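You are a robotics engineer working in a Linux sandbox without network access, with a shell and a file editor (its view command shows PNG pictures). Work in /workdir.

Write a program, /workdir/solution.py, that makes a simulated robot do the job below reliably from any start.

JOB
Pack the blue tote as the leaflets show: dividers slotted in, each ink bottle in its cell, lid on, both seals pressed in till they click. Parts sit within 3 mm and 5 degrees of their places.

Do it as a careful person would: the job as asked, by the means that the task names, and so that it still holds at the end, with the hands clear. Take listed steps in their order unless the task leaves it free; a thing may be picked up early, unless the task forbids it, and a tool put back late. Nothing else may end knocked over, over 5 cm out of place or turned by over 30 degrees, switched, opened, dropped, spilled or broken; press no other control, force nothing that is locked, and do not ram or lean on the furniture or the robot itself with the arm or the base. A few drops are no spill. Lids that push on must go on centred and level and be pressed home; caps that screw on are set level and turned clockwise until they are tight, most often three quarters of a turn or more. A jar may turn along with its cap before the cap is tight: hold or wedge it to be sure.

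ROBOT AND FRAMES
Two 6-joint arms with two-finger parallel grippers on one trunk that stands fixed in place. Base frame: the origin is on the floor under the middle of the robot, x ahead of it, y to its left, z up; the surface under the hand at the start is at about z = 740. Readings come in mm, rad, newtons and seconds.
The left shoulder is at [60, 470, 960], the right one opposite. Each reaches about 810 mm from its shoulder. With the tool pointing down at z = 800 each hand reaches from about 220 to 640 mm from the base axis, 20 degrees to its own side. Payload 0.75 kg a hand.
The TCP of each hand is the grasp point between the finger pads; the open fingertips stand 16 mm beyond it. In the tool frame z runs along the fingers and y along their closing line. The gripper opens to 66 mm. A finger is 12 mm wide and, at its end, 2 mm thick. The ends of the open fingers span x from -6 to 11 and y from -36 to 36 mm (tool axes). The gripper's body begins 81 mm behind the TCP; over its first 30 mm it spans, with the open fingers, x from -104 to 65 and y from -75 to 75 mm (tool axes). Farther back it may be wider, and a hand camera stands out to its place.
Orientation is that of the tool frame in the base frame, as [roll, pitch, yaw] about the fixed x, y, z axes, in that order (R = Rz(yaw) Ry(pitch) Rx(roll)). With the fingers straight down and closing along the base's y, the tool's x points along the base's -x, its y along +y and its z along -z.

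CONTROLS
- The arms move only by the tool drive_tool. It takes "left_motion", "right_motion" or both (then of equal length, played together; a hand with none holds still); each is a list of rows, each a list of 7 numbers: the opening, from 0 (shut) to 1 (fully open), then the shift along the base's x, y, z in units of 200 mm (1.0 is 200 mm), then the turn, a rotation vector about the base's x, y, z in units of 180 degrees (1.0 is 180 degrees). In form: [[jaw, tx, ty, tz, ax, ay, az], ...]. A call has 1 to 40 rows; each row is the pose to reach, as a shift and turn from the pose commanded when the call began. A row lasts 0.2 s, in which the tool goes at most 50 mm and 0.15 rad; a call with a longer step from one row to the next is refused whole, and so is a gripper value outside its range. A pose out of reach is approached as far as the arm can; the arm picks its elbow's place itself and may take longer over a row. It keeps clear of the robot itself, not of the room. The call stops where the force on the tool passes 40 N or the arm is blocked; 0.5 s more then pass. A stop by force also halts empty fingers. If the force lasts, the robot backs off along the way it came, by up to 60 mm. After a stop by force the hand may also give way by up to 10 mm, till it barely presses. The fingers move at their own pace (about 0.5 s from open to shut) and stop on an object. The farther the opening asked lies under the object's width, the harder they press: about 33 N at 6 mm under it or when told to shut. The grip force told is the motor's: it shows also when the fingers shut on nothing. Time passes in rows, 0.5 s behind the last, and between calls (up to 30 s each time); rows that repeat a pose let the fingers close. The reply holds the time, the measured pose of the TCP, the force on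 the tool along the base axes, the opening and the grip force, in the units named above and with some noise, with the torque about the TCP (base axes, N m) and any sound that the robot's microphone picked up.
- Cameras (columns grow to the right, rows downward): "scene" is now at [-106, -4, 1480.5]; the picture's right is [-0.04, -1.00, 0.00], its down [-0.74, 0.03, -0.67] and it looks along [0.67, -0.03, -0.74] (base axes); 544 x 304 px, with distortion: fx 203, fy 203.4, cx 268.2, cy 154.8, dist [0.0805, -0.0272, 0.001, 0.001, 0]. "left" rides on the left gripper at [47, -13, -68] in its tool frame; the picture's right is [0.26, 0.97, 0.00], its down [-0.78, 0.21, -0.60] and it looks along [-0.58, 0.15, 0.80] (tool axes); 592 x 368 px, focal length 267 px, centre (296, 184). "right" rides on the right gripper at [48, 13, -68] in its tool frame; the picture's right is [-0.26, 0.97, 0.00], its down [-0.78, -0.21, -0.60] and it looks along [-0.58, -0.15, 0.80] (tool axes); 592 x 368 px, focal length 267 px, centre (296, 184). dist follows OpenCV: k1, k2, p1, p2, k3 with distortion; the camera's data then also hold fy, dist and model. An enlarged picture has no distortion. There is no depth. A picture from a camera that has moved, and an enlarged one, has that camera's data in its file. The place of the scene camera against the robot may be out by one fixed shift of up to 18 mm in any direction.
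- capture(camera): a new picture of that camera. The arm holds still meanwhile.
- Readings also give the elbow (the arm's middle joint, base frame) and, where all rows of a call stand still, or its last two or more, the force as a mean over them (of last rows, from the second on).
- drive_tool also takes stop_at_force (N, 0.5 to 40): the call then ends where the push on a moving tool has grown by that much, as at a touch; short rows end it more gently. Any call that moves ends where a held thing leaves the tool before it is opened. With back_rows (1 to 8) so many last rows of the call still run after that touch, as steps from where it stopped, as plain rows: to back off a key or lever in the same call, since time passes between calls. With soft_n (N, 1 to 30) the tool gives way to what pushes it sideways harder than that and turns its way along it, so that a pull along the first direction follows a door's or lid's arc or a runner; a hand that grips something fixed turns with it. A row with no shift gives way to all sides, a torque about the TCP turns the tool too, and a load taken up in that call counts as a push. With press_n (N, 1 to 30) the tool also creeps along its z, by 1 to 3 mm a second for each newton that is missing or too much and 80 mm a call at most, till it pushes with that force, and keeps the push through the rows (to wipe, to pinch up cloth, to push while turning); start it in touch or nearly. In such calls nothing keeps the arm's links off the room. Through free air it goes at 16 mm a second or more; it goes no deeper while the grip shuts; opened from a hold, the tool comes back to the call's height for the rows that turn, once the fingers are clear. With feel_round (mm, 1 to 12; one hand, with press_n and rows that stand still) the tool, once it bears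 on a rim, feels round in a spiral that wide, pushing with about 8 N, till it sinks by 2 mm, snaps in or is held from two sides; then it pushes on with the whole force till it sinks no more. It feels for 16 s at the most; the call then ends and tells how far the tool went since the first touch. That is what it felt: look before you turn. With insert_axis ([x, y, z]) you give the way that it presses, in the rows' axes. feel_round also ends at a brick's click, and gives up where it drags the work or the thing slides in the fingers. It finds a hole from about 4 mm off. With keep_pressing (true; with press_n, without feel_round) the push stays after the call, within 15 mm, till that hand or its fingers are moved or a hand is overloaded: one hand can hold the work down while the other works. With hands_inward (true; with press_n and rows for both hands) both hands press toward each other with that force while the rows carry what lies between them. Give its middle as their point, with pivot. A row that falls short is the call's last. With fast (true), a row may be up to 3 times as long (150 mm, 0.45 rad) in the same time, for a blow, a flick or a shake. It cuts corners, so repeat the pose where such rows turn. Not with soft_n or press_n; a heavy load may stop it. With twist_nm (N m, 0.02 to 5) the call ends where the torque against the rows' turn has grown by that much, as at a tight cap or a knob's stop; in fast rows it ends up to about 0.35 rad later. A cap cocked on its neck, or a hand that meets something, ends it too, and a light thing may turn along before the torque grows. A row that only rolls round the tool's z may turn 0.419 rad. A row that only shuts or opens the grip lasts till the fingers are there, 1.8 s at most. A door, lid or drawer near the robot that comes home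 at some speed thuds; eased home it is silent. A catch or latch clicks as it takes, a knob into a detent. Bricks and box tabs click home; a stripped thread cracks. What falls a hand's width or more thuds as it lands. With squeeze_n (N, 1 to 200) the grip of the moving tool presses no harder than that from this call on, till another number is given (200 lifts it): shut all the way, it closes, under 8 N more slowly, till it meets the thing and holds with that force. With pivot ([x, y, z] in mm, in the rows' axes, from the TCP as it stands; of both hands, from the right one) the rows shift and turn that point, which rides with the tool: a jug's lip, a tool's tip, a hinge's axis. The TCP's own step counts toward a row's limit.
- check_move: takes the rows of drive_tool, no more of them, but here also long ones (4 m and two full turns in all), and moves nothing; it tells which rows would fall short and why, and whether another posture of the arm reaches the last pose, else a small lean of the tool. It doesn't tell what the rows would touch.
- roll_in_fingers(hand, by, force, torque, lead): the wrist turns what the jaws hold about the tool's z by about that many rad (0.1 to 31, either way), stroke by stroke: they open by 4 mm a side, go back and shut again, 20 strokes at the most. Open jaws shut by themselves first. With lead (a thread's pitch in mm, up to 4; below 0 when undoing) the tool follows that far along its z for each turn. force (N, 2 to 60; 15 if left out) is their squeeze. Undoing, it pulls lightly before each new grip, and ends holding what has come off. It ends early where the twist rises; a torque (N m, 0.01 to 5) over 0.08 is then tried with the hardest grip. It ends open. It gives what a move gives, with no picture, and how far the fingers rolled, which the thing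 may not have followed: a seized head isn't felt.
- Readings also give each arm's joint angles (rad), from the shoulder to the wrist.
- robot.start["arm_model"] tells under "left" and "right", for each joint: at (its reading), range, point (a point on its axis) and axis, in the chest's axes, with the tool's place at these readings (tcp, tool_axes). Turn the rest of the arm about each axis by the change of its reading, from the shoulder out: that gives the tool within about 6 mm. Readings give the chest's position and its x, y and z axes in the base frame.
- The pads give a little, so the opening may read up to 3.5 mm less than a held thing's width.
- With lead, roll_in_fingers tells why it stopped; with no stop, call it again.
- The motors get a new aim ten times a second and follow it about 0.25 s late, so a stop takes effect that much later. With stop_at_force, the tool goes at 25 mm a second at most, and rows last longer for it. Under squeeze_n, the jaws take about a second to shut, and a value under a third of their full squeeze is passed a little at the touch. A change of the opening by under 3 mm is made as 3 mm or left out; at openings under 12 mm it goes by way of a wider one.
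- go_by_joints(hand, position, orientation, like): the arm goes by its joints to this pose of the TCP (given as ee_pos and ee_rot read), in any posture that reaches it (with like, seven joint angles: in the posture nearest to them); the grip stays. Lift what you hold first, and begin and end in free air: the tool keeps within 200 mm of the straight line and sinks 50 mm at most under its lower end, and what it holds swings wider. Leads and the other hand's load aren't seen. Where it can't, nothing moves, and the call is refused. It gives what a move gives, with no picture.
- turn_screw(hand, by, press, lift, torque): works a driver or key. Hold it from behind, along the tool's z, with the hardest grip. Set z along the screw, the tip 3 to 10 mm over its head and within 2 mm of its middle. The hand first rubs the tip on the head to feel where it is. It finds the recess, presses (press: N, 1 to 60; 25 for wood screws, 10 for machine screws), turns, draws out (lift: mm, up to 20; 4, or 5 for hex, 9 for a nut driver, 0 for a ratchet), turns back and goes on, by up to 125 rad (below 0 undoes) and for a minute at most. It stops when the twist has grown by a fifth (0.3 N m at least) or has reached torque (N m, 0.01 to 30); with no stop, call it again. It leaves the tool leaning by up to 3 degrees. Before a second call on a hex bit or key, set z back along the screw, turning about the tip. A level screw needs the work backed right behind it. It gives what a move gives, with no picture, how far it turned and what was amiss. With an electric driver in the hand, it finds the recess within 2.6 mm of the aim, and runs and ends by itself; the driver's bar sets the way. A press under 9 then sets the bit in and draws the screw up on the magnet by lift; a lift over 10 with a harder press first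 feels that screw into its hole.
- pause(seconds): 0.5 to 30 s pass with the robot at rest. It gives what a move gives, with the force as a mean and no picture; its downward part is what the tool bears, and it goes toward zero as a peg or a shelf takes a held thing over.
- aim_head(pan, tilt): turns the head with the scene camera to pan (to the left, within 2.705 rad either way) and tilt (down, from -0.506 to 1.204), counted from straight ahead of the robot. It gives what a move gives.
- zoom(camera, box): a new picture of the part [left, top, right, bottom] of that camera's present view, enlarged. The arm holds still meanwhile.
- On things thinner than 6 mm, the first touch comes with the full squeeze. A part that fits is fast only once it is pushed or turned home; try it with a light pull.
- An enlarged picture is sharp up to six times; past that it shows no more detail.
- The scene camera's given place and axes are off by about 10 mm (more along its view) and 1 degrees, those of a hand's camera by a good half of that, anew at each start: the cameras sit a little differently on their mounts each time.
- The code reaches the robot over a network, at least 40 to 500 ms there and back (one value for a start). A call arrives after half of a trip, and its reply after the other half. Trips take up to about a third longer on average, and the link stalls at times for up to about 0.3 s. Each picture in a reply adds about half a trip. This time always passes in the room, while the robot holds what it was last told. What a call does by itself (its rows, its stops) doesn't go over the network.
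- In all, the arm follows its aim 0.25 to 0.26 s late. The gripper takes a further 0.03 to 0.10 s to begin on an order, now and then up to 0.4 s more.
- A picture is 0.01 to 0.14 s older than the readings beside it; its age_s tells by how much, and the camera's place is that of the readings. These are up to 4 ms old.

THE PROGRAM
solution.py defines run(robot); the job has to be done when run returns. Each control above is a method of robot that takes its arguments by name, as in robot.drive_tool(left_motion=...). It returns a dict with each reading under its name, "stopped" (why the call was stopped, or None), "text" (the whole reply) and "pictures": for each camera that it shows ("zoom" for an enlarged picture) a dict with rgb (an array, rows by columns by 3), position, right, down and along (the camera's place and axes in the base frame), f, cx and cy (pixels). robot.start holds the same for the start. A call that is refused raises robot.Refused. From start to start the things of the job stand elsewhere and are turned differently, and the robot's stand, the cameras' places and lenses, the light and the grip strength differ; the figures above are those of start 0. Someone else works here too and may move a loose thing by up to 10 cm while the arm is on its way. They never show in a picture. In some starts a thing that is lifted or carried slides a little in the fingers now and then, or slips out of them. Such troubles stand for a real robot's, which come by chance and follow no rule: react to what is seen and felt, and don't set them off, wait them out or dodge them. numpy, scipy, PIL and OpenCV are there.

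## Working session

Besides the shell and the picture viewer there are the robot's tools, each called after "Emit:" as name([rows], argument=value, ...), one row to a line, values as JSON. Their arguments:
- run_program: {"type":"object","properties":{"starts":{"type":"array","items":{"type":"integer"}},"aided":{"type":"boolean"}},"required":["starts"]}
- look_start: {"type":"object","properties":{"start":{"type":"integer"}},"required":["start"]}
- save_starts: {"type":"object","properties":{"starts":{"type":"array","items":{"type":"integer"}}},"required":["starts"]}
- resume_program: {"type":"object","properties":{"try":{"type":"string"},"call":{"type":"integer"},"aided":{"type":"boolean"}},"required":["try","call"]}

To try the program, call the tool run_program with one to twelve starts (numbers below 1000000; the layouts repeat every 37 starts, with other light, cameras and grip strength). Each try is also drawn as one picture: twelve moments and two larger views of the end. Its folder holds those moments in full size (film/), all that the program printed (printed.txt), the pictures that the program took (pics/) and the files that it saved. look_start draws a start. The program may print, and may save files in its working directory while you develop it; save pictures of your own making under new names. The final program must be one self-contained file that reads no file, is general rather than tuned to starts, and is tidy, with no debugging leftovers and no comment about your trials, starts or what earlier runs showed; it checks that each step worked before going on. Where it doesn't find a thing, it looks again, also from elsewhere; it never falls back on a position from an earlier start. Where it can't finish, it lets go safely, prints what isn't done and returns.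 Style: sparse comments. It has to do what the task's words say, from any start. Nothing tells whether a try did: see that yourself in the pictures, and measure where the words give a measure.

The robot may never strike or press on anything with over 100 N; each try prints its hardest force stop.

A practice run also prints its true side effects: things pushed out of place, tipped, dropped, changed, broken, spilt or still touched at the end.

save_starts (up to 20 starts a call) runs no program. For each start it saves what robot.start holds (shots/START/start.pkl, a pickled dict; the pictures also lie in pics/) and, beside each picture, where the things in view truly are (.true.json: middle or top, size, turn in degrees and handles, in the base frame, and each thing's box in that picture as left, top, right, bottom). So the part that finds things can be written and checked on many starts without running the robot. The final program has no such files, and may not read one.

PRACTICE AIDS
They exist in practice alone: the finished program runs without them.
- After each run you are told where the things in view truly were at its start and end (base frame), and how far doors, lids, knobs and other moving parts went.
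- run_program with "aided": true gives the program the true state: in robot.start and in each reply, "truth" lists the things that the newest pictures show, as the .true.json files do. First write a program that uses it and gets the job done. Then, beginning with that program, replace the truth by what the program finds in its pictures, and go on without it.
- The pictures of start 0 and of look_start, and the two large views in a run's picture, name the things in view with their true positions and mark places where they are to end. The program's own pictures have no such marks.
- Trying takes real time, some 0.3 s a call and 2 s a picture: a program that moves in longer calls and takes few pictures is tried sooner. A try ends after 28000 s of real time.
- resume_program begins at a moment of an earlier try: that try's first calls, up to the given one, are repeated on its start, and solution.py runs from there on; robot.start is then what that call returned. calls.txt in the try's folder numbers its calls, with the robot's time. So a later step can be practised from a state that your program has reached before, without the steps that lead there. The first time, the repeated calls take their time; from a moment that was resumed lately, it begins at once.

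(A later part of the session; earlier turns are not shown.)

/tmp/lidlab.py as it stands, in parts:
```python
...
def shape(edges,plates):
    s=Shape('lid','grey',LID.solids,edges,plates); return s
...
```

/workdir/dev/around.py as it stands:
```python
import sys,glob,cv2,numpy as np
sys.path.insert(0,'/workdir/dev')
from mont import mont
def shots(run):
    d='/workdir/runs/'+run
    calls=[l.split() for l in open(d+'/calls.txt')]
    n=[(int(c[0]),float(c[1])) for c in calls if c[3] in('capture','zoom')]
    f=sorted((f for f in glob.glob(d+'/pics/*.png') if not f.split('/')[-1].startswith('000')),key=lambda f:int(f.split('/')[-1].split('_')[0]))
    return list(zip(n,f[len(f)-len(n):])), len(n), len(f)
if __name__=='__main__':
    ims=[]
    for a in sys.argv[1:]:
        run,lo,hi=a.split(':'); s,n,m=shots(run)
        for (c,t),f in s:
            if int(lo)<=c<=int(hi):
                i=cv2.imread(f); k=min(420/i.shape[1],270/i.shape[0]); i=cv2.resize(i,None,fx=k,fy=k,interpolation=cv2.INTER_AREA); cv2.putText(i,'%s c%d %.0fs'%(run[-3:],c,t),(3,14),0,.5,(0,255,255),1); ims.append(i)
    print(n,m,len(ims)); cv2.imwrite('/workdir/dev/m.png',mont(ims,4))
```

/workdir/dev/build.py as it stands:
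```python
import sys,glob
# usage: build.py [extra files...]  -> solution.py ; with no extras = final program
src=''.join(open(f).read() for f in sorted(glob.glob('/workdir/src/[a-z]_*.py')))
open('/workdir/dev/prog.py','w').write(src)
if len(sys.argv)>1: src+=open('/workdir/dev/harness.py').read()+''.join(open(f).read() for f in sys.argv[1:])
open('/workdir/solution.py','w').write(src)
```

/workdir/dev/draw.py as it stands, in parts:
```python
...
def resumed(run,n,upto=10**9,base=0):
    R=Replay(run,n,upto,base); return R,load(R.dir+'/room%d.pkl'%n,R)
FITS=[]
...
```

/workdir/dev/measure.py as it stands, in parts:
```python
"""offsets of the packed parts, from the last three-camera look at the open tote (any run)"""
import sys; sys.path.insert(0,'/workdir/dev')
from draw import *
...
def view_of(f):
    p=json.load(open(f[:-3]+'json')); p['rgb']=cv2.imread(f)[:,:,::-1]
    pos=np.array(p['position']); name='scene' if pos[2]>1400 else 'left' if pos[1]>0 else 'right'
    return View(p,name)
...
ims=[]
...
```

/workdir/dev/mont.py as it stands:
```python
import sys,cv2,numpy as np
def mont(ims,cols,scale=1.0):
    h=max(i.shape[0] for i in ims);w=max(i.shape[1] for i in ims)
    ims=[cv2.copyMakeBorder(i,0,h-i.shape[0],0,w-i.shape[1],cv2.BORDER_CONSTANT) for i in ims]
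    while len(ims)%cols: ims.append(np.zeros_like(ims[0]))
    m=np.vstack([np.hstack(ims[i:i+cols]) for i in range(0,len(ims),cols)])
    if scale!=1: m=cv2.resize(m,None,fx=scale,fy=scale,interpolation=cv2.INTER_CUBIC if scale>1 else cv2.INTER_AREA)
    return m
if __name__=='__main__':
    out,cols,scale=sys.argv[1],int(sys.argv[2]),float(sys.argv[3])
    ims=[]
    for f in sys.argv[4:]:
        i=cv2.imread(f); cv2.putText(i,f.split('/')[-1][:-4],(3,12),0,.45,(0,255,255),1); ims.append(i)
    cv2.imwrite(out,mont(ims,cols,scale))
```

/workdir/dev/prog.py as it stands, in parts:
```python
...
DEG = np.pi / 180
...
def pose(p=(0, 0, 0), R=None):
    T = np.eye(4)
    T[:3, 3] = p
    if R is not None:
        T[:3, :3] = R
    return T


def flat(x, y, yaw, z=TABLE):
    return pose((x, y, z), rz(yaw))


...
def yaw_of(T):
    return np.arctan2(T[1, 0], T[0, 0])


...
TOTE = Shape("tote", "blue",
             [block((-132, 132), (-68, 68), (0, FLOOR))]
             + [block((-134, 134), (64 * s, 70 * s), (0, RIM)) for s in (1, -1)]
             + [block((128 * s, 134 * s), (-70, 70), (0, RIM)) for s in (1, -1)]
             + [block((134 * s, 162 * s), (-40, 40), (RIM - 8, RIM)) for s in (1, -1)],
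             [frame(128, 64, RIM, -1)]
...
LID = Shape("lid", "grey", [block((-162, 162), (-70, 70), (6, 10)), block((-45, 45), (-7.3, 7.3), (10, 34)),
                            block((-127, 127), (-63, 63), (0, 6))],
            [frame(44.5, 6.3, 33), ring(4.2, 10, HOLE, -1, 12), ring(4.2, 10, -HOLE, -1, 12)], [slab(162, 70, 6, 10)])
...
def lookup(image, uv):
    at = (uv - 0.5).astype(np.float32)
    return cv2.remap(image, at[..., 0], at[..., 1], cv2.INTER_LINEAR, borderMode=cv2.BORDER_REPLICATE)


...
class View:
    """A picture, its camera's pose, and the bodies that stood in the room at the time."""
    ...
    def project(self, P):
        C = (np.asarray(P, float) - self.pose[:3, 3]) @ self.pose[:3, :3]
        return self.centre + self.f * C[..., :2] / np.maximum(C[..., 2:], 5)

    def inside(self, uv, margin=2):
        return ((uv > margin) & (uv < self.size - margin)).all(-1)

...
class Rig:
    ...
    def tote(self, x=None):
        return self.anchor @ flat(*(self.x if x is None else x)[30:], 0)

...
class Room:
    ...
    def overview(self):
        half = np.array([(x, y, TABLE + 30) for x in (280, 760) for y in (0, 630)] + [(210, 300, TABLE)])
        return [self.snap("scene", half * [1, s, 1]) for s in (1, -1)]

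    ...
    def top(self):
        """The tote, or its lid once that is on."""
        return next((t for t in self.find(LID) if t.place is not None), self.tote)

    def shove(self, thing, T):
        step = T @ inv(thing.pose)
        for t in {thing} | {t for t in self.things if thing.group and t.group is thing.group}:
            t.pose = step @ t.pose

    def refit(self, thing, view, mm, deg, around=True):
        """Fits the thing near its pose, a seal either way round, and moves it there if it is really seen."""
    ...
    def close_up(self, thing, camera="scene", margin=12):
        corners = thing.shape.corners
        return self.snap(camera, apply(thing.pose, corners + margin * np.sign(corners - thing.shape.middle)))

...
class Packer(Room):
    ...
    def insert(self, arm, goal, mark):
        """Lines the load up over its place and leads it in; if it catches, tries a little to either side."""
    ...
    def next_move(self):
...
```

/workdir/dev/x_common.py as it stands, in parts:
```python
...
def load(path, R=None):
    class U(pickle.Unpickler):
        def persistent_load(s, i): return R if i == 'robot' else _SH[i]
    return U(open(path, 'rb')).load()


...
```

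```bash
cd /workdir && cat > /tmp/t7.py <<'E'
import sys,os,re; os.chdir('/workdir'); sys.path.insert(0,'dev')
from draw import *
for run,ns in (('046_start569',(654,698,782,833,917)),('046_start567',(770,835,909,962))):
    have=sorted(int(re.findall(r'room(\d+)',f)[0]) for f in glob.glob('runs/%s/room*.pkl'%run))
    for n in ns:
        n=min(have,key=lambda h:abs(h-n))
        R,room=resumed(run,n); FITS.clear()
        room.rest=lambda h:None
        try:
            m=room.next_move(); r='%s %s %s cost %.1f'%(m.hand,m.thing.name,m.place,m.cost)
        except End as e: r='end %s'%(e.args,)
        T=room.tote.pose
        print(run,n,'tilt %.2f z %.1f'%(np.arccos(T[2,2])/DEG,T[2,3]-740),[(f.shape.name[:3],round(f.share,2)) for f in FITS if f.shape in (TOTE,LID)][:5],r,flush=True)
E
timeout 500 python /tmp/t7.py
```

```text
046_start569 654 tilt 0.16 z 0.9 [('tot', 1.0), ('tot', 1.0), ('tot', 1.0), ('tot', 0.89)] left red bottle 10 cost 1.8
046_start569 698 tilt 0.15 z 0.9 [('tot', 1.0), ('tot', 1.0), ('tot', 1.0), ('tot', 0.9)] left green bottle 5 cost 2.3
046_start569 782 tilt 0.16 z 0.9 [('tot', 1.0), ('tot', 1.0), ('tot', 1.0), ('tot', 0.92)] right lid 12 cost 1.5
046_start569 833 tilt 0.07 z 0.0 [('lid', 0.79), ('lid', 1.0), ('lid', 0.97), ('lid', 0.99)] right seal 14 cost 2.0
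046_start569 917 tilt 0.07 z -0.0 [('lid', 0.84), ('lid', 0.98), ('lid', 0.98), ('lid', 0.98)] right seal None cost 7.8
046_start567 770 tilt 0.05 z 0.1 [('tot', 0.93), ('tot', 1.0), ('tot', 1.0), ('tot', 1.0)] left green bottle 5 cost 1.5
046_start567 835 tilt 0.05 z -0.0 [('tot', 0.94), ('tot', 0.93), ('tot', 1.0), ('tot', 1.0)] right lid 12 cost 4.7
046_start567 909 tilt 0.25 z 1.1 [('lid', 1.0), ('lid', 1.0), ('lid', 0.92), ('lid', 1.0)] left seal 13 cost 3.3
046_start567 962 tilt 0.08 z 0.0 [('lid', 0.89), ('lid', 0.99), ('lid', 1.0), ('lid', 1.0)] right seal None cost 8.7
```

```bash
cd /workdir && cat > /tmp/t8.py <<'E'
import sys,os,re; os.chdir('/workdir'); sys.path.insert(0,'dev')
os.environ['OMP_NUM_THREADS']='1'
from draw import *
for d in sorted(sum((glob.glob('runs/%s_*'%p) for p in sys.argv[1:]),[])):
    run=d.split('/')[-1]
    have=sorted(int(re.findall(r'room(\d+)',f)[0]) for f in glob.glob(d+'/room*.pkl')); out=[]
    for n in have[-5:]:
        try:
            R,room=resumed(run,n)
            if room.held: continue
            room.trims={}; room.overview(); top=room.top(); view=room.close_up(top)
        except BaseException as e: continue
        keep=[(t,t.pose) for t in room.things]
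        f=room.refit(top,view,5,3); old=f.share if f else 0
        for t,T in keep: t.pose=T
        sh=[]
        for i in range(3):
            room.shove(room.tote,flat(*room.tote.pose[:2,3],yaw_of(room.tote.pose))); FITS.clear(); room.refit(top,view,5,3); sh.append(FITS[0].share)
        out.append('%s %.2f>%.2f,%.2f,%.2f t%.2f'%(top.name[0],old,*sh,np.arccos(min(1,room.tote.pose[2,2]))/DEG))
    print(run[-3:],' | '.join(out),flush=True)
E
(OMP_NUM_THREADS=1 timeout 400 python /tmp/t8.py 046 043 040 > /tmp/a.txt &  OMP_NUM_THREADS=1 timeout 400 python /tmp/t8.py 042 041 > /tmp/b.txt; wait); cat /tmp/a.txt /tmp/b.txt | cut -c1-150
```

```text
442 t 1.00>1.00,1.00,1.00 t0.06 | t 1.00>1.00,1.00,1.00 t0.07 | l 1.00>1.00,1.00,1.00 t0.08 | l 0.99>0.99,0.99,0.99 t0.08 | l 0.99>0.98,0.98,0.98 t0.0
446 t 1.00>1.00,1.00,1.00 t0.05 | t 1.00>1.00,1.00,1.00 t0.05 | l 1.00>0.98,0.98,0.98 t0.10 | l 1.00>1.00,1.00,1.00 t0.09 | l 1.00>1.00,1.00,1.00 t0.0
447 t 1.00>1.00,1.00,1.00 t0.03 | t 1.00>1.00,1.00,1.00 t0.03 | t 1.00>1.00,1.00,1.00 t0.03 | t 1.00>1.00,1.00,1.00 t0.03 | t 1.00>1.00,1.00,1.00 t0.0
449 t 1.00>1.00,1.00,1.00 t0.05 | t 1.00>1.00,1.00,1.00 t0.05 | l 1.00>0.99,0.99,0.99 t0.06 | l 1.00>0.99,0.99,0.99 t0.09 | l 1.00>0.99,0.99,0.99 t0.0
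450 t 1.00>1.00,1.00,1.00 t0.06 | t 1.00>1.00,1.00,1.00 t0.06 | l 1.00>1.00,1.00,1.00 t0.10 | l 1.00>1.00,1.00,1.00 t0.11 | l 0.99>1.00,1.00,1.00 t0.0
452 t 1.00>1.00,1.00,1.00 t0.06 | l 1.00>1.00,1.00,1.00 t0.06 | l 1.00>1.00,1.00,1.00 t0.06 | l 1.00>1.00,1.00,1.00 t0.06
454 l 1.00>0.99,0.99,0.99 t0.10 | l 1.00>0.99,0.99,0.99 t0.11 | l 0.99>0.99,0.99,0.99 t0.14 | l 0.99>0.99,0.99,1.00 t0.09 | l 0.99>0.99,0.99,0.99 t0.1
456 t 1.00>0.97,0.99,0.95 t0.07 | l 1.00>0.94,0.94,0.94 t0.09 | l 1.00>0.96,0.95,0.95 t0.12 | l 0.91>0.91,0.92,0.90 t0.11 | l 0.96>0.93,0.97,0.93 t0.0
458 t 1.00>1.00,1.00,1.00 t0.11 | t 1.00>1.00,1.00,1.00 t0.11 | l 0.99>0.98,0.98,0.99 t0.14 | l 1.00>0.98,0.98,0.98 t0.14 | l 0.99>1.00,0.99,1.00 t0.1
463 t 1.00>1.00,1.00,1.00 t0.04 | t 1.00>1.00,1.00,1.00 t0.04 | l 0.99>1.00,1.00,1.00 t0.07 | l 1.00>1.00,1.00,1.00 t0.07 | l 1.00>1.00,1.00,1.00 t0.0
465 t 1.00>1.00,1.00,1.00 t0.04 | t 1.00>1.00,1.00,1.00 t0.03 | l 0.99>0.99,0.99,0.99 t0.05 | l 1.00>1.00,1.00,1.00 t0.05 | l 1.00>1.00,1.00,1.00 t0.0
475 t 1.00>1.00,1.00,1.00 t0.09 | t 1.00>1.00,1.00,1.00 t0.09 | l 0.99>0.99,0.99,0.99 t0.13 | l 0.97>0.98,0.98,0.98 t0.14 | l 0.99>1.00,0.99,1.00 t0.1
512 t 1.00>1.00,1.00,1.00 t0.10 | t 1.00>1.00,1.00,1.00 t0.10 | l 0.98>0.99,0.99,0.99 t0.12 | l 0.99>1.00,1.00,1.00 t0.13 | l 0.98>0.98,0.98,0.98 t0.1
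513 t 1.00>1.00,1.00,1.00 t0.07 | t 1.00>1.00,1.00,1.00 t0.07 | l 1.00>1.00,1.00,1.00 t0.09 | l 1.00>1.00,1.00,1.00 t0.08 | l 1.00>1.00,0.99,1.00 t0.0
514 t 1.00>1.00,1.00,1.00 t0.03 | t 1.00>1.00,1.00,1.00 t0.03 | l 1.00>1.00,1.00,1.00 t0.07 | l 0.99>0.99,0.99,0.99 t0.07 | l 0.99>0.99,0.99,0.99 t0.0
515 t 1.00>1.00,1.00,1.00 t0.03 | t 1.00>1.00,1.00,1.00 t0.03 | t 1.00>1.00,1.00,1.00 t0.03 | l 0.99>0.99,0.99,0.99 t0.07 | l 0.98>0.99,0.99,0.98 t0.0
516 t 1.00>1.00,1.00,1.00 t0.05 | t 1.00>1.00,1.00,1.00 t0.05 | l 1.00>1.00,1.00,1.00 t0.07 | l 1.00>1.00,1.00,1.00 t0.09 | l 1.00>1.00,1.00,1.00 t0.0
517 t 1.00>1.00,1.00,1.00 t0.04 | l 0.99>0.99,0.99,0.99 t0.08 | l 1.00>0.99,0.99,0.99 t0.08 | l 1.00>0.99,0.99,0.99 t0.09 | l 1.00>1.00,1.00,1.00 t0.0
520 t 1.00>1.00,1.00,1.00 t0.05 | l 1.00>1.00,1.00,1.00 t0.06 | l 0.99>0.99,0.99,0.99 t0.06 | l 0.99>0.99,0.99,0.99 t0.07
522 t 1.00>1.00,1.00,1.00 t0.09 | l 1.00>1.00,1.00,1.00 t0.09 | l 0.99>0.99,0.99,0.99 t0.09 | l 0.99>0.97,0.97,0.97 t0.09 | l 0.99>0.98,0.98,0.98 t0.0
523 t 1.00>1.00,1.00,1.00 t0.04 | t 1.00>1.00,1.00,1.00 t0.05 | l 0.99>0.99,0.99,0.99 t0.06 | l 1.00>1.00,1.00,1.00 t0.09 | l 0.99>0.99,0.99,0.99 t0.0
524 t 1.00>1.00,1.00,1.00 t0.08 | t 1.00>1.00,1.00,1.00 t0.08 | l 0.99>0.99,0.99,0.99 t0.10 | l 1.00>0.99,0.99,0.99 t0.11 | l 1.00>1.00,1.00,1.00 t0.1
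532 t 1.00>1.00,1.00,1.00 t0.03 | t 1.00>1.00,1.00,1.00 t0.03 | l 0.99>0.99,0.99,0.99 t0.07 | l 1.00>0.99,0.99,0.99 t0.07 | l 0.99>1.00,1.00,1.00 t0.0
537 t 1.00>1.00,1.00,1.00 t0.07 | t 1.00>1.00,1.00,1.00 t0.07 | l 1.00>1.00,1.00,1.00 t0.09 | l 1.00>1.00,1.00,1.00 t0.09 | l 1.00>1.00,1.00,1.00 t0.0
567 t 1.00>0.94,0.94,0.95 t0.04 | l 1.00>0.99,0.99,0.85 t0.06 | l 1.00>1.00,0.99,0.93 t0.08 | l 0.90>0.90,0.88,0.89 t0.09 | l 0.94>0.91,0.92,0.93 t0.1
569 l 0.99>0.92,0.92,0.92 t0.07 | l 0.99>0.90,0.90,0.90 t0.09 | l 0.99>0.92,0.92,0.92 t0.07 | l 0.83>0.83,0.83,0.83 t0.08 | l 0.83>0.82,0.82,0.82 t0.0
481 t 1.00>1.00,1.00,1.00 t0.11 | t 1.00>1.00,1.00,1.00 t0.11 | l 1.00>1.00,0.99,1.00 t0.14 | l 1.00>1.00,1.00,1.00 t0.12 | l 1.00>0.99,0.99,0.99 t0.1
482 t 1.00>1.00,1.00,1.00 t0.09 | t 1.00>1.00,1.00,1.00 t0.09 | l 1.00>1.00,1.00,1.00 t0.13 | l 0.99>0.99,0.99,0.99 t0.13 | l 1.00>0.99,1.00,1.00 t0.1
484 t 1.00>1.00,1.00,1.00 t0.04 | t 1.00>1.00,1.00,1.00 t0.03 | l 0.99>0.99,0.99,0.99 t0.05 | l 1.00>0.99,0.99,0.99 t0.06 | l 1.00>1.00,1.00,1.00 t0.0
485 t 1.00>1.00,1.00,1.00 t0.04 | t 1.00>1.00,1.00,1.00 t0.04 | t 1.00>1.00,1.00,1.00 t0.04 | t 1.00>1.00,1.00,1.00 t0.04 | t 1.00>1.00,1.00,1.00 t0.0
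488 t 1.00>1.00,1.00,1.00 t0.02 | l 1.00>1.00,1.00,1.00 t0.07 | l 1.00>1.00,1.00,1.00 t0.08 | l 0.99>0.99,0.99,0.99 t0.08 | l 0.99>0.99,0.99,0.99 t0.0
489 t 1.00>1.00,1.00,1.00 t0.05 | t 1.00>1.00,1.00,1.00 t0.04 | l 0.99>0.99,0.99,0.99 t0.09 | l 0.99>0.99,0.99,0.99 t0.08 | l 1.00>0.99,0.99,0.99 t0.0
490 t 1.00>1.00,1.00,1.00 t0.02 | t 1.00>1.00,1.00,1.00 t0.02 | l 0.99>1.00,1.00,1.00 t0.02 | l 1.00>1.00,1.00,1.00 t0.04
491 t 1.00>1.00,1.00,1.00 t0.04 | t 1.00>1.00,1.00,1.00 t0.04 | l 0.99>0.93,0.91,0.92 t0.05 | l 1.00>1.00,1.00,1.00 t0.07 | l 1.00>1.00,1.00,1.00 t0.0
492 t 1.00>1.00,1.00,1.00 t0.04 | t 1.00>1.00,1.00,1.00 t0.03 | l 0.99>0.99,0.99,0.99 t0.07 | l 1.00>0.99,0.99,0.99 t0.07 | l 0.99>1.00,1.00,1.00 t0.0
494 t 1.00>0.99,0.99,0.99 t0.06 | t 1.00>1.00,1.00,1.00 t0.05 | l 1.00>1.00,1.00,1.00 t0.06 | l 1.00>1.00,1.00,1.00 t0.07 | l 1.00>1.00,1.00,1.00 t0.0
496 t 1.00>1.00,1.00,1.00 t0.06 | t 1.00>1.00,1.00,1.00 t0.06 | l 1.00>1.00,1.00,1.00 t0.08 | l 1.00>1.00,1.00,1.00 t0.08 | l 1.00>1.00,1.00,1.00 t0.0
497 t 1.00>1.00,1.00,1.00 t0.06 | t 1.00>1.00,1.00,1.00 t0.06 | l 0.99>0.98,0.98,0.98 t0.06 | l 0.99>0.99,0.99,0.99 t0.05 | l 0.99>0.99,0.99,0.99 t0.0
498 t 1.00>1.00,1.00,1.00 t0.04 | l 1.00>1.00,1.00,1.00 t0.07 | l 1.00>0.99,0.99,0.99 t0.05 | l 0.99>1.00,1.00,1.00 t0.07 | l 1.00>0.99,0.99,0.99 t0.0
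499 t 1.00>1.00,1.00,1.00 t0.04 | l 1.00>1.00,1.00,1.00 t0.08 | l 0.99>1.00,1.00,1.00 t0.08 | l 0.99>0.99,0.99,0.99 t0.09 | l 0.99>0.99,0.99,0.99 t0.0
501 t 1.00>1.00,1.00,1.00 t0.05 | t 1.00>1.00,1.00,1.00 t0.05 | l 1.00>0.99,0.99,0.99 t0.09 | l 1.00>1.00,1.00,1.00 t0.11 | l 1.00>1.00,1.00,1.00 t0.1
503 t 1.00>0.99,0.99,0.99 t0.05 | t 1.00>1.00,1.00,1.00 t0.05 | l 1.00>1.00,1.00,1.00 t0.05 | l 1.00>0.99,1.00,1.00 t0.03 | l 1.00>0.99,0.99,0.99 t0.0
504 t 1.00>1.00,1.00,1.00 t0.03 | t 1.00>1.00,1.00,1.00 t0.02 | l 1.00>1.00,1.00,1.00 t0.07 | l 1.00>0.99,0.99,0.99 t0.06 | l 1.00>1.00,1.00,1.00 t0.0
505 t 1.00>1.00,1.00,1.00 t0.01 | t 1.00>1.00,1.00,1.00 t0.01 | l 1.00>0.94,0.94,0.94 t0.02 | l 1.00>1.00,1.00,1.00 t0.03 | l 1.00>1.00,1.00,1.00 t0.0
506 t 1.00>1.00,1.00,1.00 t0.03 | t 1.00>1.00,1.00,1.00 t0.05 | t 1.00>1.00,1.00,1.00 t0.05 | l 1.00>0.99,0.99,0.99 t0.05 | l 1.00>1.00,1.00,1.00 t0.0
507 t 1.00>1.00,1.00,1.00 t0.04 | t 1.00>1.00,1.00,1.00 t0.05 | t 1.00>1.00,1.00,1.00 t0.04 | l 1.00>1.00,1.00,1.00 t0.08 | l 1.00>1.00,1.00,1.00 t0.1
508 l 1.00>0.99,0.99,0.99 t0.11 | l 0.99>0.99,0.99,0.99 t0.11 | l 1.00>1.00,1.00,1.00 t0.11 | l 0.97>0.97,0.97,0.97 t0.10 | l 0.99>0.99,0.99,0.99 t0.1
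509 t 1.00>1.00,1.00,1.00 t0.03 | t 1.00>1.00,1.00,1.00 t0.03 | l 1.00>1.00,1.00,1.00 t0.06 | l 0.99>1.00,1.00,1.00 t0.06 | l 0.99>0.99,0.99,0.99 t0.0
510 t 1.00>1.00,1.00,1.00 t0.05 | t 1.00>1.00,1.00,1.00 t0.06 | l 0.99>0.99,0.99,0.99 t0.05 | l 0.99>0.99,0.99,0.99 t0.06 | l 0.99>0.99,0.99,0.99 t0.0
511 t 1.00>1.00,1.00,1.00 t0.04 | t 1.00>1.00,1.00,1.00 t0.04 | l 1.00>1.00,1.00,1.00 t0.07 | l 1.00>1.00,1.00,1.00 t0.08 | l 0.99>1.00,1.00,1.00 t0.0
```

```bash
cd /workdir && mkdir -p bak/v17 && cp src/*.py bak/v17/ && python dev/build.py && cp solution.py bak/v17_clean.py && diff bak/v16_clean.py solution.py; python -m py_compile solution.py && echo ok
```

```text
1666a1667
>         self.shove(self.tote, flat(*self.tote.pose[:2, 3], yaw_of(self.tote.pose)))
ok
```

Emit:
run_program(starts=[604,606,579,580,581,582,583,584,585,586,587,588])

```text
start 604: the program ran to its end; ended at 1552 s after 944 calls; force stops 0; side effects: none; picture: runs/047_start604/film.png
truly, at the start (base frame, mm): blue tote middle [532.0, -106.0, 783.0], turned 100.0 degrees; long divider middle [401.0, -50.0, 774.0], turned -90.0 degrees; short divider middle [365.0, 28.0, 774.0], turned -90.0 degrees; short divider middle [365.0, -128.0, 774.0], turned -90.0 degrees; short divider middle [329.0, 28.0, 774.0], turned -90.0 degrees; red ink bottle middle [521.0, 313.0, 776.0], turned -130.0 degrees; black ink bottle middle [324.0, 257.0, 776.0], turned 78.0 degrees; yellow ink bottle middle [654.0, 158.0, 776.0], turned 97.0 degrees; green ink bottle middle [332.0, 370.0, 776.0], turned 67.0 degrees; green ink bottle middle [460.0, 122.0, 776.0], turned -95.0 degrees; yellow ink bottle middle [423.0, 361.0, 776.0], turned 25.0 degrees; black ink bottle middle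 [614.0, 342.0, 776.0], turned -128.0 degrees; red ink bottle middle [376.0, 180.0, 776.0], turned 98.0 degrees; grey tote lid middle [510.0, -442.0, 757.0], turned 159.0 degrees; orange seal middle [288.0, -26.0, 749.0], turned -148.0 degrees; orange seal middle [302.0, -280.0, 749.0], turned 111.0 degrees
truly, at the end (base frame, mm): blue tote middle [513.0, 82.0, 783.0], turned 83.0 degrees; grey tote lid middle [513.0, 83.0, 837.0], turned -97.0 degrees; orange seal middle [532.0, 228.0, 830.0], turned -142.0 degrees; orange seal middle [495.0, -63.0, 830.0], turned -63.0 degrees; seal holder middle [365.0, -255.0, 751.0], turned -90.0 degrees
trying again: the seal has come out of its catch
the tote is packed and sealed

start 606: the program ran to its end; ended at 1641 s after 1012 calls; force stops 0; side effects: none; picture: runs/047_start606/film.png
truly, at the start (base frame, mm): blue tote middle [529.0, -151.0, 783.0], turned 99.0 degrees; long divider middle [372.0, -61.0, 774.0], turned -89.0 degrees; short divider middle [334.0, 16.0, 774.0], turned -89.0 degrees; short divider middle [337.0, -140.0, 774.0], turned -89.0 degrees; short divider middle [298.0, 15.0, 774.0], turned -89.0 degrees; red ink bottle middle [403.0, 444.0, 776.0], turned -7.0 degrees; black ink bottle middle [295.0, 169.0, 776.0], turned 85.0 degrees; yellow ink bottle middle [459.0, 224.0, 776.0], turned 108.0 degrees; green ink bottle middle [373.0, 300.0, 776.0], turned 173.0 degrees; green ink bottle middle [516.0, 344.0, 776.0], turned -33.0 degrees; yellow ink bottle middle [297.0, 255.0, 776.0], turned 91.0 degrees; black ink bottle middle [485.0, 83.0, 776.0], turned -25.0 degrees; red ink bottle middle [387.0, 146.0, 776.0], turned -86.0 degrees; grey tote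 lid middle [461.0, -488.0, 757.0], turned -165.0 degrees; orange seal middle [352.0, -307.0, 749.0], turned -51.0 degrees; orange seal middle [302.0, -325.0, 749.0], turned -169.0 degrees
truly, at the end (base frame, mm): blue tote middle [488.0, 38.0, 783.0], turned 82.0 degrees; grey tote lid middle [488.0, 37.0, 837.0], turned 81.0 degrees; orange seal middle [467.0, -108.0, 830.0], turned -67.0 degrees; orange seal middle [510.0, 183.0, 830.0], turned 85.0 degrees; seal holder middle [315.0, -255.0, 751.0], turned -90.0 degrees; leaflet middle [701.0, 256.0, 873.0], turned -89.0 degrees
trying again: the yellow bottle is not where it was
the tote is packed and sealed

start 579: the program ran to its end; ended at 1677 s after 1006 calls; force stops 0; side effects: none; picture: runs/047_start579/film.png
truly, at the start (base frame, mm): blue tote middle [560.0, -27.0, 783.0], turned -88.0 degrees; long divider middle [406.0, -54.0, 774.0], turned -100.0 degrees; short divider middle [384.0, 29.0, 774.0], turned -100.0 degrees; short divider middle [356.0, -124.0, 774.0], turned -100.0 degrees; short divider middle [349.0, 36.0, 774.0], turned -100.0 degrees; red ink bottle middle [468.0, 355.0, 776.0], turned -165.0 degrees; black ink bottle middle [383.0, 189.0, 776.0], turned -44.0 degrees; yellow ink bottle middle [681.0, 61.0, 776.0], turned -3.0 degrees; green ink bottle middle [332.0, 319.0, 776.0], turned 101.0 degrees; green ink bottle middle [526.0, 185.0, 776.0], turned -90.0 degrees; yellow ink bottle middle [546.0, 365.0, 776.0], turned -169.0 degrees; black ink bottle middle [641.0, 225.0, 776.0], turned 104.0 degrees; red ink bottle middle [515.0, 271.0, 776.0], turned -69.0 degrees; grey tote lid middle [492.0, -408.0, 757.0], turned -1.0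 degrees; orange seal middle [465.0, -257.0, 749.0], turned -68.0 degrees; orange seal middle [292.0, -317.0, 749.0], turned 117.0 degrees
truly, at the end (base frame, mm): blue tote middle [527.0, 61.0, 783.0], turned -98.0 degrees; grey tote lid middle [526.0, 61.0, 837.0], turned -98.0 degrees; orange seal middle [507.0, -84.0, 830.0], turned -78.0 degrees; orange seal middle [546.0, 207.0, 830.0], turned 84.0 degrees; seal holder middle [365.0, -255.0, 751.0], turned -90.0 degrees
the tote is packed and sealed

start 580: the program ran to its end; ended at 1980 s after 1219 calls; force stops 0; side effects: none; picture: runs/047_start580/film.png
truly, at the start (base frame, mm): blue tote middle [563.0, -55.0, 783.0], turned -92.0 degrees; long divider middle [438.0, -57.0, 774.0], turned -91.0 degrees; short divider middle [403.0, 21.0, 774.0], turned -91.0 degrees; short divider middle [401.0, -135.0, 774.0], turned -91.0 degrees; short divider middle [367.0, 22.0, 774.0], turned -91.0 degrees; red ink bottle middle [659.0, 157.0, 776.0], turned -11.0 degrees; black ink bottle middle [575.0, 203.0, 776.0], turned 156.0 degrees; yellow ink bottle middle [725.0, 244.0, 776.0], turned -110.0 degrees; green ink bottle middle [383.0, 186.0, 776.0], turned 2.0 degrees; green ink bottle middle [656.0, 340.0, 776.0], turned -46.0 degrees; yellow ink bottle middle [385.0, 360.0, 776.0], turned -110.0 degrees; black ink bottle middle [526.0, 336.0, 776.0], turned 83.0 degrees; red ink bottle middle [472.0, 189.0, 776.0], turned 27.0 degrees; grey tote lid middle [574.0, -503.0, 757.0], turned -125.0 degrees; orange seal middle [565.0, -266.0, 749.0], turned -31.0 degrees; orange seal middle [390.0, -355.0, 749.0], turned -95.0 degrees
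truly, at the end (base frame, mm): blue tote middle [538.0, -79.0, 783.0], turned -90.0 degrees; long divider middle [538.0, -79.0, 770.0], turned 90.0 degrees; short divider middle [539.0, -15.0, 770.0], turned 180.0 degrees; short divider middle [538.0, -79.0, 770.0], turned 180.0 degrees; black ink bottle middle [570.0, -112.0, 780.0], turned -160.0 degrees; green ink bottle middle [572.0, 17.0, 780.0], turned -165.0 degrees; yellow ink bottle middle [569.0, -48.0, 780.0], turned -36.0 degrees; red ink bottle middle [504.0, 16.0, 780.0], turned 102.0 degrees; grey tote lid middle [538.0, -79.0, 837.0], turned -90.0 degrees; orange seal middle [537.0, -226.0, 830.0], turned -101.0 degrees; orange seal middle [538.0, 68.0, 830.0], turned -143.0 degrees; seal holder middle [415.0, -255.0, 751.0], turned -90.0 degrees
the tote is packed and sealed

start 581: the program ran to its end; ended at 2075 s after 1330 calls; force stops 0; side effects: none; picture: runs/047_start581/film.png
truly, at the start (base frame, mm): blue tote middle [576.0, -44.0, 783.0], turned 97.0 degrees; long divider middle [445.0, 18.0, 774.0], turned -91.0 degrees; short divider middle [411.0, 97.0, 774.0], turned -91.0 degrees; short divider middle [407.0, -59.0, 774.0], turned -91.0 degrees; short divider middle [375.0, 98.0, 774.0], turned -91.0 degrees; red ink bottle middle [594.0, 362.0, 776.0], turned 73.0 degrees; black ink bottle middle [489.0, 327.0, 776.0], turned 143.0 degrees; yellow ink bottle middle [646.0, 185.0, 776.0], turned 48.0 degrees; green ink bottle middle [408.0, 226.0, 776.0], turned -151.0 degrees; green ink bottle middle [702.0, 287.0, 776.0], turned 15.0 degrees; yellow ink bottle middle [514.0, 173.0, 776.0], turned 101.0 degrees; black ink bottle middle [681.0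, 444.0, 776.0], turned -11.0 degrees; red ink bottle middle [556.0, 450.0, 776.0], turned 157.0 degrees; grey tote lid middle [572.0, -414.0, 757.0], turned -2.0 degrees; orange seal middle [412.0, -239.0, 749.0], turned -30.0 degrees; orange seal middle [353.0, -360.0, 749.0], turned 170.0 degrees
truly, at the end (base frame, mm): blue tote middle [543.0, -143.0, 783.0], turned 90.0 degrees; short divider middle [543.0, -79.0, 770.0], turned -180.0 degrees; yellow ink bottle middle [576.0, -110.0, 780.0], turned 2.0 degrees; green ink bottle middle [575.0, -46.0, 780.0], turned -18.0 degrees; grey tote lid middle [542.0, -143.0, 837.0], turned 90.0 degrees; orange seal middle [543.0, -290.0, 830.0], turned -84.0 degrees; orange seal middle [542.0, 4.0, 830.0], turned -166.0 degrees; seal holder middle [408.0, -202.0, 751.0], turned -56.0 degrees
trying again: the arm was stopped
trying again: the hand was stopped
the tote is packed and sealed

start 582: the program ran to its end; ended at 3169 s after 2012 calls; force stops 0; side effects: none; picture: runs/047_start582/film.png
truly, at the start (base frame, mm): blue tote middle [516.0, 33.0, 783.0], turned -85.0 degrees; long divider middle [401.0, 50.0, 774.0], turned -90.0 degrees; short divider middle [365.0, 128.0, 774.0], turned -90.0 degrees; short divider middle [365.0, -28.0, 774.0], turned -90.0 degrees; short divider middle [329.0, 128.0, 774.0], turned -90.0 degrees; red ink bottle middle [484.0, 487.0, 776.0], turned -59.0 degrees; black ink bottle middle [377.0, 269.0, 776.0], turned 24.0 degrees; yellow ink bottle middle [511.0, 391.0, 776.0], turned -66.0 degrees; green ink bottle middle [634.0, 476.0, 776.0], turned -127.0 degrees; green ink bottle middle [383.0, 452.0, 776.0], turned 139.0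 degrees; yellow ink bottle middle [422.0, 361.0, 776.0], turned 49.0 degrees; black ink bottle middle [662.0, 94.0, 776.0], turned -56.0 degrees; red ink bottle middle [526.0, 303.0, 776.0], turned -68.0 degrees; grey tote lid middle [525.0, -394.0, 757.0], turned 50.0 degrees; orange seal middle [565.0, -175.0, 749.0], turned 14.0 degrees; orange seal middle [400.0, -130.0, 749.0], turned -10.0 degrees
truly, at the end (base frame, mm): blue tote middle [526.0, -82.0, 783.0], turned -90.0 degrees; red ink bottle middle [493.0, 14.0, 780.0], turned -13.0 degrees; green ink bottle middle [558.0, 15.0, 780.0], turned -77.0 degrees; grey tote lid middle [525.0, -82.0, 837.0], turned -90.0 degrees; orange seal middle [526.0, -229.0, 830.0], turned -44.0 degrees; orange seal middle [525.0, 65.0, 830.0], turned -161.0 degrees; seal holder middle [375.0, -171.0, 751.0], turned -91.0 degrees
trying again: the green bottle is not where it was
trying again: the hand was stopped
trying again: the hand was stopped
trying again: the hand does not get round the tote
the tote is packed and sealed

start 583: the program ran to its end; ended at 2045 s after 1196 calls; force stops 0; side effects: none; picture: runs/047_start583/film.png
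truly, at the start (base frame, mm): blue tote middle [516.0, -155.0, 783.0], turned -89.0 degrees; long divider middle [401.0, -150.0, 774.0], turned -90.0 degrees; short divider middle [365.0, -72.0, 774.0], turned -90.0 degrees; short divider middle [365.0, -228.0, 774.0], turned -90.0 degrees; short divider middle [329.0, -72.0, 774.0], turned -90.0 degrees; red ink bottle middle [697.0, 166.0, 776.0], turned -85.0 degrees; black ink bottle middle [328.0, 98.0, 776.0], turned 174.0 degrees; yellow ink bottle middle [590.0, 87.0, 776.0], turned -128.0 degrees; green ink bottle middle [513.0, 306.0, 776.0], turned 173.0 degrees; green ink bottle middle [439.0, 88.0, 776.0], turned -44.0 degrees; yellow ink bottle middle [327.0, 246.0, 776.0], turned -16.0 degrees; black ink bottle middle [444.0, 221.0, 776.0], turned -172.0 degrees; red ink bottle middle [640.0, -175.0, 776.0], turned 25.0 degrees; grey tote lid middle [477.0, -593.0, 757.0], turned 21.0 degrees; orange seal middle [284.0, -30.0, 749.0], turned -58.0 degrees; seal holder middle [365.0, -355.0, 751.0], turned -90.0 degrees
truly, at the end (base frame, mm): blue tote middle [505.0, -99.0, 783.0], turned -91.0 degrees; yellow ink bottle middle [539.0, -67.0, 780.0], turned -73.0 degrees; grey tote lid middle [504.0, -99.0, 837.0], turned -91.0 degrees; orange seal middle [506.0, 48.0, 830.0], turned -161.0 degrees; orange seal middle [503.0, -246.0, 830.0], turned -59.0 degrees; seal holder middle [365.0, -355.0, 751.0], turned -90.0 degrees; divider rack middle [367.0, -146.0, 751.0], turned -91.0 degrees
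trying again: the yellow bottle is not where it was
trying again: the hand does not get round the seal
trying again: the seal does not go in
the tote is packed and sealed

start 584: the program ran to its end; ended at 1668 s after 972 calls; force stops 0; side effects: none; picture: runs/047_start584/film.png
truly, at the start (base frame, mm): blue tote middle [513.0, -46.0, 783.0], turned -94.0 degrees; long divider middle [401.0, -50.0, 774.0], turned -90.0 degrees; short divider middle [365.0, 28.0, 774.0], turned -90.0 degrees; short divider middle [365.0, -128.0, 774.0], turned -90.0 degrees; short divider middle [329.0, 28.0, 774.0], turned -90.0 degrees; red ink bottle middle [414.0, 282.0, 776.0], turned -73.0 degrees; black ink bottle middle [610.0, 208.0, 776.0], turned -153.0 degrees; yellow ink bottle middle [522.0, 216.0, 776.0], turned 105.0 degrees; green ink bottle middle [376.0, 411.0, 776.0], turned -180.0 degrees; green ink bottle middle [602.0, 337.0, 776.0], turned -32.0 degrees; yellow ink bottle middle [375.0, 197.0, 776.0], turned 174.0 degrees; black ink bottle middle [659.0, 89.0, 776.0], turned 25.0 degrees; red ink bottle middle [485.0, 365.0, 776.0], turned -80.0 degrees; grey tote lid middle [491.0, -498.0, 757.0], turned -110.0 degrees; orange seal middle [290.0, -177.0, 749.0], turned 106.0 degrees; orange seal middle [475.0, -287.0, 749.0], turned 50.0 degrees
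truly, at the end (base frame, mm): blue tote middle [507.0, 0.0, 783.0], turned -90.0 degrees; grey tote lid middle [507.0, 0.0, 837.0], turned 90.0 degrees; orange seal middle [507.0, -147.0, 830.0], turned -76.0 degrees; orange seal middle [507.0, 147.0, 830.0], turned 84.0 degrees; seal holder middle [365.0, -255.0, 751.0], turned -90.0 degrees
the tote is packed and sealed

start 585: the program ran to its end; ended at 1742 s after 998 calls; force stops 0; side effects: none; picture: runs/047_start585/film.png
truly, at the start (base frame, mm): blue tote middle [563.0, -69.0, 783.0], turned -94.0 degrees; long divider middle [382.0, -56.0, 774.0], turned -86.0 degrees; short divider middle [341.0, 20.0, 774.0], turned -86.0 degrees; short divider middle [352.0, -136.0, 774.0], turned -86.0 degrees; short divider middle [305.0, 17.0, 774.0], turned -86.0 degrees; red ink bottle middle [449.0, 182.0, 776.0], turned 84.0 degrees; black ink bottle middle [333.0, 180.0, 776.0], turned 90.0 degrees; yellow ink bottle middle [495.0, 285.0, 776.0], turned -110.0 degrees; green ink bottle middle [370.0, 264.0, 776.0], turned 13.0 degrees; green ink bottle middle [503.0, 388.0, 776.0], turned -94.0 degrees; yellow ink bottle middle [376.0, 373.0, 776.0], turned -53.0 degrees; black ink bottle middle [653.0, 275.0, 776.0], turned -122.0 degrees; red ink bottle middle [587.0, 195.0, 776.0], turned -9.0 degrees; grey tote lid middle [479.0, -463.0, 757.0], turned -7.0 degrees; orange seal middle [582.0, -320.0, 749.0], turned -11.0 degrees; orange seal middle [446.0, -54.0, 749.0], turned 31.0 degrees
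truly, at the end (base frame, mm): blue tote middle [471.0, 64.0, 783.0], turned -90.0 degrees; grey tote lid middle [471.0, 64.0, 837.0], turned -90.0 degrees; orange seal middle [471.0, 211.0, 830.0], turned 31.0 degrees; orange seal middle [471.0, -83.0, 830.0], turned -49.0 degrees; seal holder middle [365.0, -255.0, 751.0], turned -90.0 degrees
trying again: the tote is not where it was
the tote is packed and sealed

start 586: the program ran to its end; ended at 2321 s after 1234 calls; force stops 0; side effects: none; picture: runs/047_start586/film.png
truly, at the start (base frame, mm): blue tote middle [577.0, -2.0, 783.0], turned -93.0 degrees; long divider middle [442.0, 26.0, 774.0], turned -87.0 degrees; short divider middle [402.0, 102.0, 774.0], turned -87.0 degrees; short divider middle [411.0, -54.0, 774.0], turned -87.0 degrees; short divider middle [366.0, 100.0, 774.0], turned -87.0 degrees; red ink bottle middle [613.0, 298.0, 776.0], turned 28.0 degrees; black ink bottle middle [572.0, 390.0, 776.0], turned 106.0 degrees; yellow ink bottle middle [671.0, 218.0, 776.0], turned -173.0 degrees; green ink bottle middle [447.0, 451.0, 776.0], turned -122.0 degrees; green ink bottle middle [520.0, 241.0, 776.0], turned 143.0 degrees; yellow ink bottle middle [400.0, 356.0, 776.0], turned -142.0 degrees; black ink bottle middle [694.0, 363.0, 776.0], turned 86.0 degrees; red ink bottle middle [390.0, 231.0, 776.0], turned 102.0 degrees; grey tote lid middle [541.0, -441.0, 757.0], turned -28.0 degrees; orange seal middle [411.0, -179.0, 749.0], turned 152.0 degrees; orange seal middle [380.0, -267.0, 749.0], turned 107.0 degrees
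truly, at the end (base frame, mm): blue tote middle [537.0, 187.0, 783.0], turned -89.0 degrees; long divider middle [538.0, 187.0, 770.0], turned -89.0 degrees; short divider middle [536.0, 251.0, 770.0], turned -179.0 degrees; short divider middle [540.0, 123.0, 770.0], turned -179.0 degrees; short divider middle [538.0, 187.0, 770.0], turned -179.0 degrees; red ink bottle middle [501.0, 283.0, 780.0], turned 74.0 degrees; black ink bottle middle [504.0, 218.0, 780.0], turned 107.0 degrees; yellow ink bottle middle [505.0, 155.0, 780.0], turned -174.0 degrees; green ink bottle middle [506.0, 91.0, 780.0], turned -152.0 degrees; green ink bottle middle [568.0, 284.0, 780.0], turned -154.0 degrees; yellow ink bottle middle [570.0, 219.0, 780.0], turned -66.0 degrees; black ink bottle middle [571.0, 154.0, 780.0], turned 44.0 degrees; red ink bottle middle [573.0, 92.0, 780.0], turned -3.0 degrees; grey tote lid middle [541.0, -441.0, 757.0], turned -28.0 degrees; orange seal middle [380.0, -267.0, 749.0], turned 107.0 degrees; seal holder middle [415.0, -205.0, 751.0], turned -90.0 degrees
trying again: the green bottle is not where it was
trying again: the hand was stopped
stopped: no black bottle is in sight and reach
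not in place: black bottle, lid, seal, seal

start 587: the program ran to its end; ended at 1517 s after 979 calls; force stops 0; side effects: none; picture: runs/047_start587/film.png
truly, at the start (base frame, mm): blue tote middle [475.0, -2.0, 783.0], turned -86.0 degrees; long divider middle [352.0, -19.0, 774.0], turned -93.0 degrees; short divider middle [321.0, 61.0, 774.0], turned -93.0 degrees; short divider middle [312.0, -95.0, 774.0], turned -93.0 degrees; short divider middle [285.0, 63.0, 774.0], turned -93.0 degrees; red ink bottle middle [287.0, 217.0, 776.0], turned 89.0 degrees; black ink bottle middle [432.0, 386.0, 776.0], turned -101.0 degrees; yellow ink bottle middle [590.0, 233.0, 776.0], turned -146.0 degrees; green ink bottle middle [336.0, 441.0, 776.0], turned 125.0 degrees; green ink bottle middle [602.0, 30.0, 776.0], turned -96.0 degrees; yellow ink bottle middle [595.0, 393.0, 776.0], turned -69.0 degrees; black ink bottle middle [346.0, 314.0, 776.0], turned -180.0 degrees; red ink bottle middle [477.0, 288.0, 776.0], turned 21.0 degrees; grey tote lid middle [433.0, -397.0, 757.0], turned 9.0 degrees; orange seal middle [360.0, -265.0, 749.0], turned 165.0 degrees; orange seal middle [420.0, -256.0, 749.0], turned -159.0 degrees
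truly, at the end (base frame, mm): blue tote middle [457.0, 88.0, 783.0], turned -90.0 degrees; grey tote lid middle [456.0, 88.0, 837.0], turned -90.0 degrees; orange seal middle [458.0, -59.0, 830.0], turned -77.0 degrees; orange seal middle [456.0, 235.0, 830.0], turned 59.0 degrees; seal holder middle [315.0, -205.0, 751.0], turned -90.0 degrees
the tote is packed and sealed

start 588: the program ran to its end; ended at 1553 s after 948 calls; force stops 0; side effects: none; picture: runs/047_start588/film.png
truly, at the start (base frame, mm): blue tote middle [583.0, -27.0, 783.0], turned -106.0 degrees; long divider middle [393.0, 12.0, 774.0], turned -92.0 degrees; short divider middle [360.0, 91.0, 774.0], turned -92.0 degrees; short divider middle [355.0, -65.0, 774.0], turned -92.0 degrees; short divider middle [324.0, 92.0, 774.0], turned -92.0 degrees; red ink bottle middle [513.0, 406.0, 776.0], turned -40.0 degrees; black ink bottle middle [368.0, 468.0, 776.0], turned 80.0 degrees; yellow ink bottle middle [633.0, 239.0, 776.0], turned -63.0 degrees; green ink bottle middle [622.0, 392.0, 776.0], turned -110.0 degrees; green ink bottle middle [544.0, 225.0, 776.0], turned 11.0 degrees; yellow ink bottle middle [381.0, 336.0, 776.0], turned 166.0 degrees; black ink bottle middle [322.0, 251.0, 776.0], turned -179.0 degrees; red ink bottle middle [432.0, 238.0, 776.0], turned -80.0 degrees; grey tote lid middle [556.0, -406.0, 757.0], turned 134.0 degrees; orange seal middle [444.0, -133.0, 749.0], turned 100.0 degrees; orange seal middle [352.0, -257.0, 749.0], turned -29.0 degrees
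truly, at the end (base frame, mm): blue tote middle [499.0, 59.0, 783.0], turned -98.0 degrees; grey tote lid middle [500.0, 59.0, 837.0], turned -98.0 degrees; orange seal middle [521.0, 205.0, 830.0], turned 82.0 degrees; orange seal middle [478.0, -86.0, 830.0], turned -69.0 degrees; seal holder middle [365.0, -205.0, 751.0], turned -90.0 degrees
trying again: the green bottle is not where it was
the tote is packed and sealed
```

```bash
cd /workdir; (timeout 200 python dev/measure.py 047 > /tmp/meas.txt 2>&1; cp dev/m.png /tmp/meas.png) & 
cd /workdir; cat > dev/holder.py <<'E'
import sys,json,cv2,numpy as np
sys.path.insert(0,'/workdir/dev')
from draw import *
from around import shots
run=sys.argv[1]; c0=np.array([float(sys.argv[2]),float(sys.argv[3]),755]); S,_,_=shots(run); ims=[]; prev=-99
for (c,t),f in S:
    p=json.load(open(f[:-3]+'json'))
    if p['position'][2]<1400 or t-prev<float(sys.argv[4]): continue
    p['rgb']=cv2.imread(f)[:,:,::-1]; v=View(p,'scene'); P=c0+np.array([(x,y,0) for x in(-90,90) for y in(-110,110)])
    if not v.inside(v.project(P)).all(): continue
    prev=t; a=np.arange(-110,110,1.); G=c0+np.stack([-a[20:-20,None]+0*a,0*a[20:-20,None]-a,0*a[20:-20,None]+0*a],-1)
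    im=lookup(v.rgb,v.project(G))[:,:,::-1].astype(np.uint8).copy(); cv2.putText(im,'c%d %.0fs'%(c,t),(3,14),0,.5,(0,255,255),1); ims.append(im)
print(len(ims)); cv2.imwrite('/tmp/h.png',mont(ims,7))
E
python dev/holder.py 047_start581 410 -205 30; grep go_by runs/047_start581/calls.txt runs/047_start586/calls.txt runs/047_start582/calls.txt
```

```text
28
runs/047_start581/calls.txt:1 1.7 s go_by_joints
runs/047_start581/calls.txt:2 3.6 s go_by_joints
runs/047_start581/calls.txt:640 992.5 s go_by_joints
runs/047_start581/calls.txt:1061 1651.2 s go_by_joints
runs/047_start586/calls.txt:1 1.8 s go_by_joints
runs/047_start586/calls.txt:2 3.7 s go_by_joints
runs/047_start586/calls.txt:989 1688.7 s go_by_joints
runs/047_start582/calls.txt:1 1.7 s go_by_joints
runs/047_start582/calls.txt:2 3.7 s go_by_joints
runs/047_start582/calls.txt:1020 1614.7 s go_by_joints
runs/047_start582/calls.txt:1051 1660.5 s go_by_joints
```

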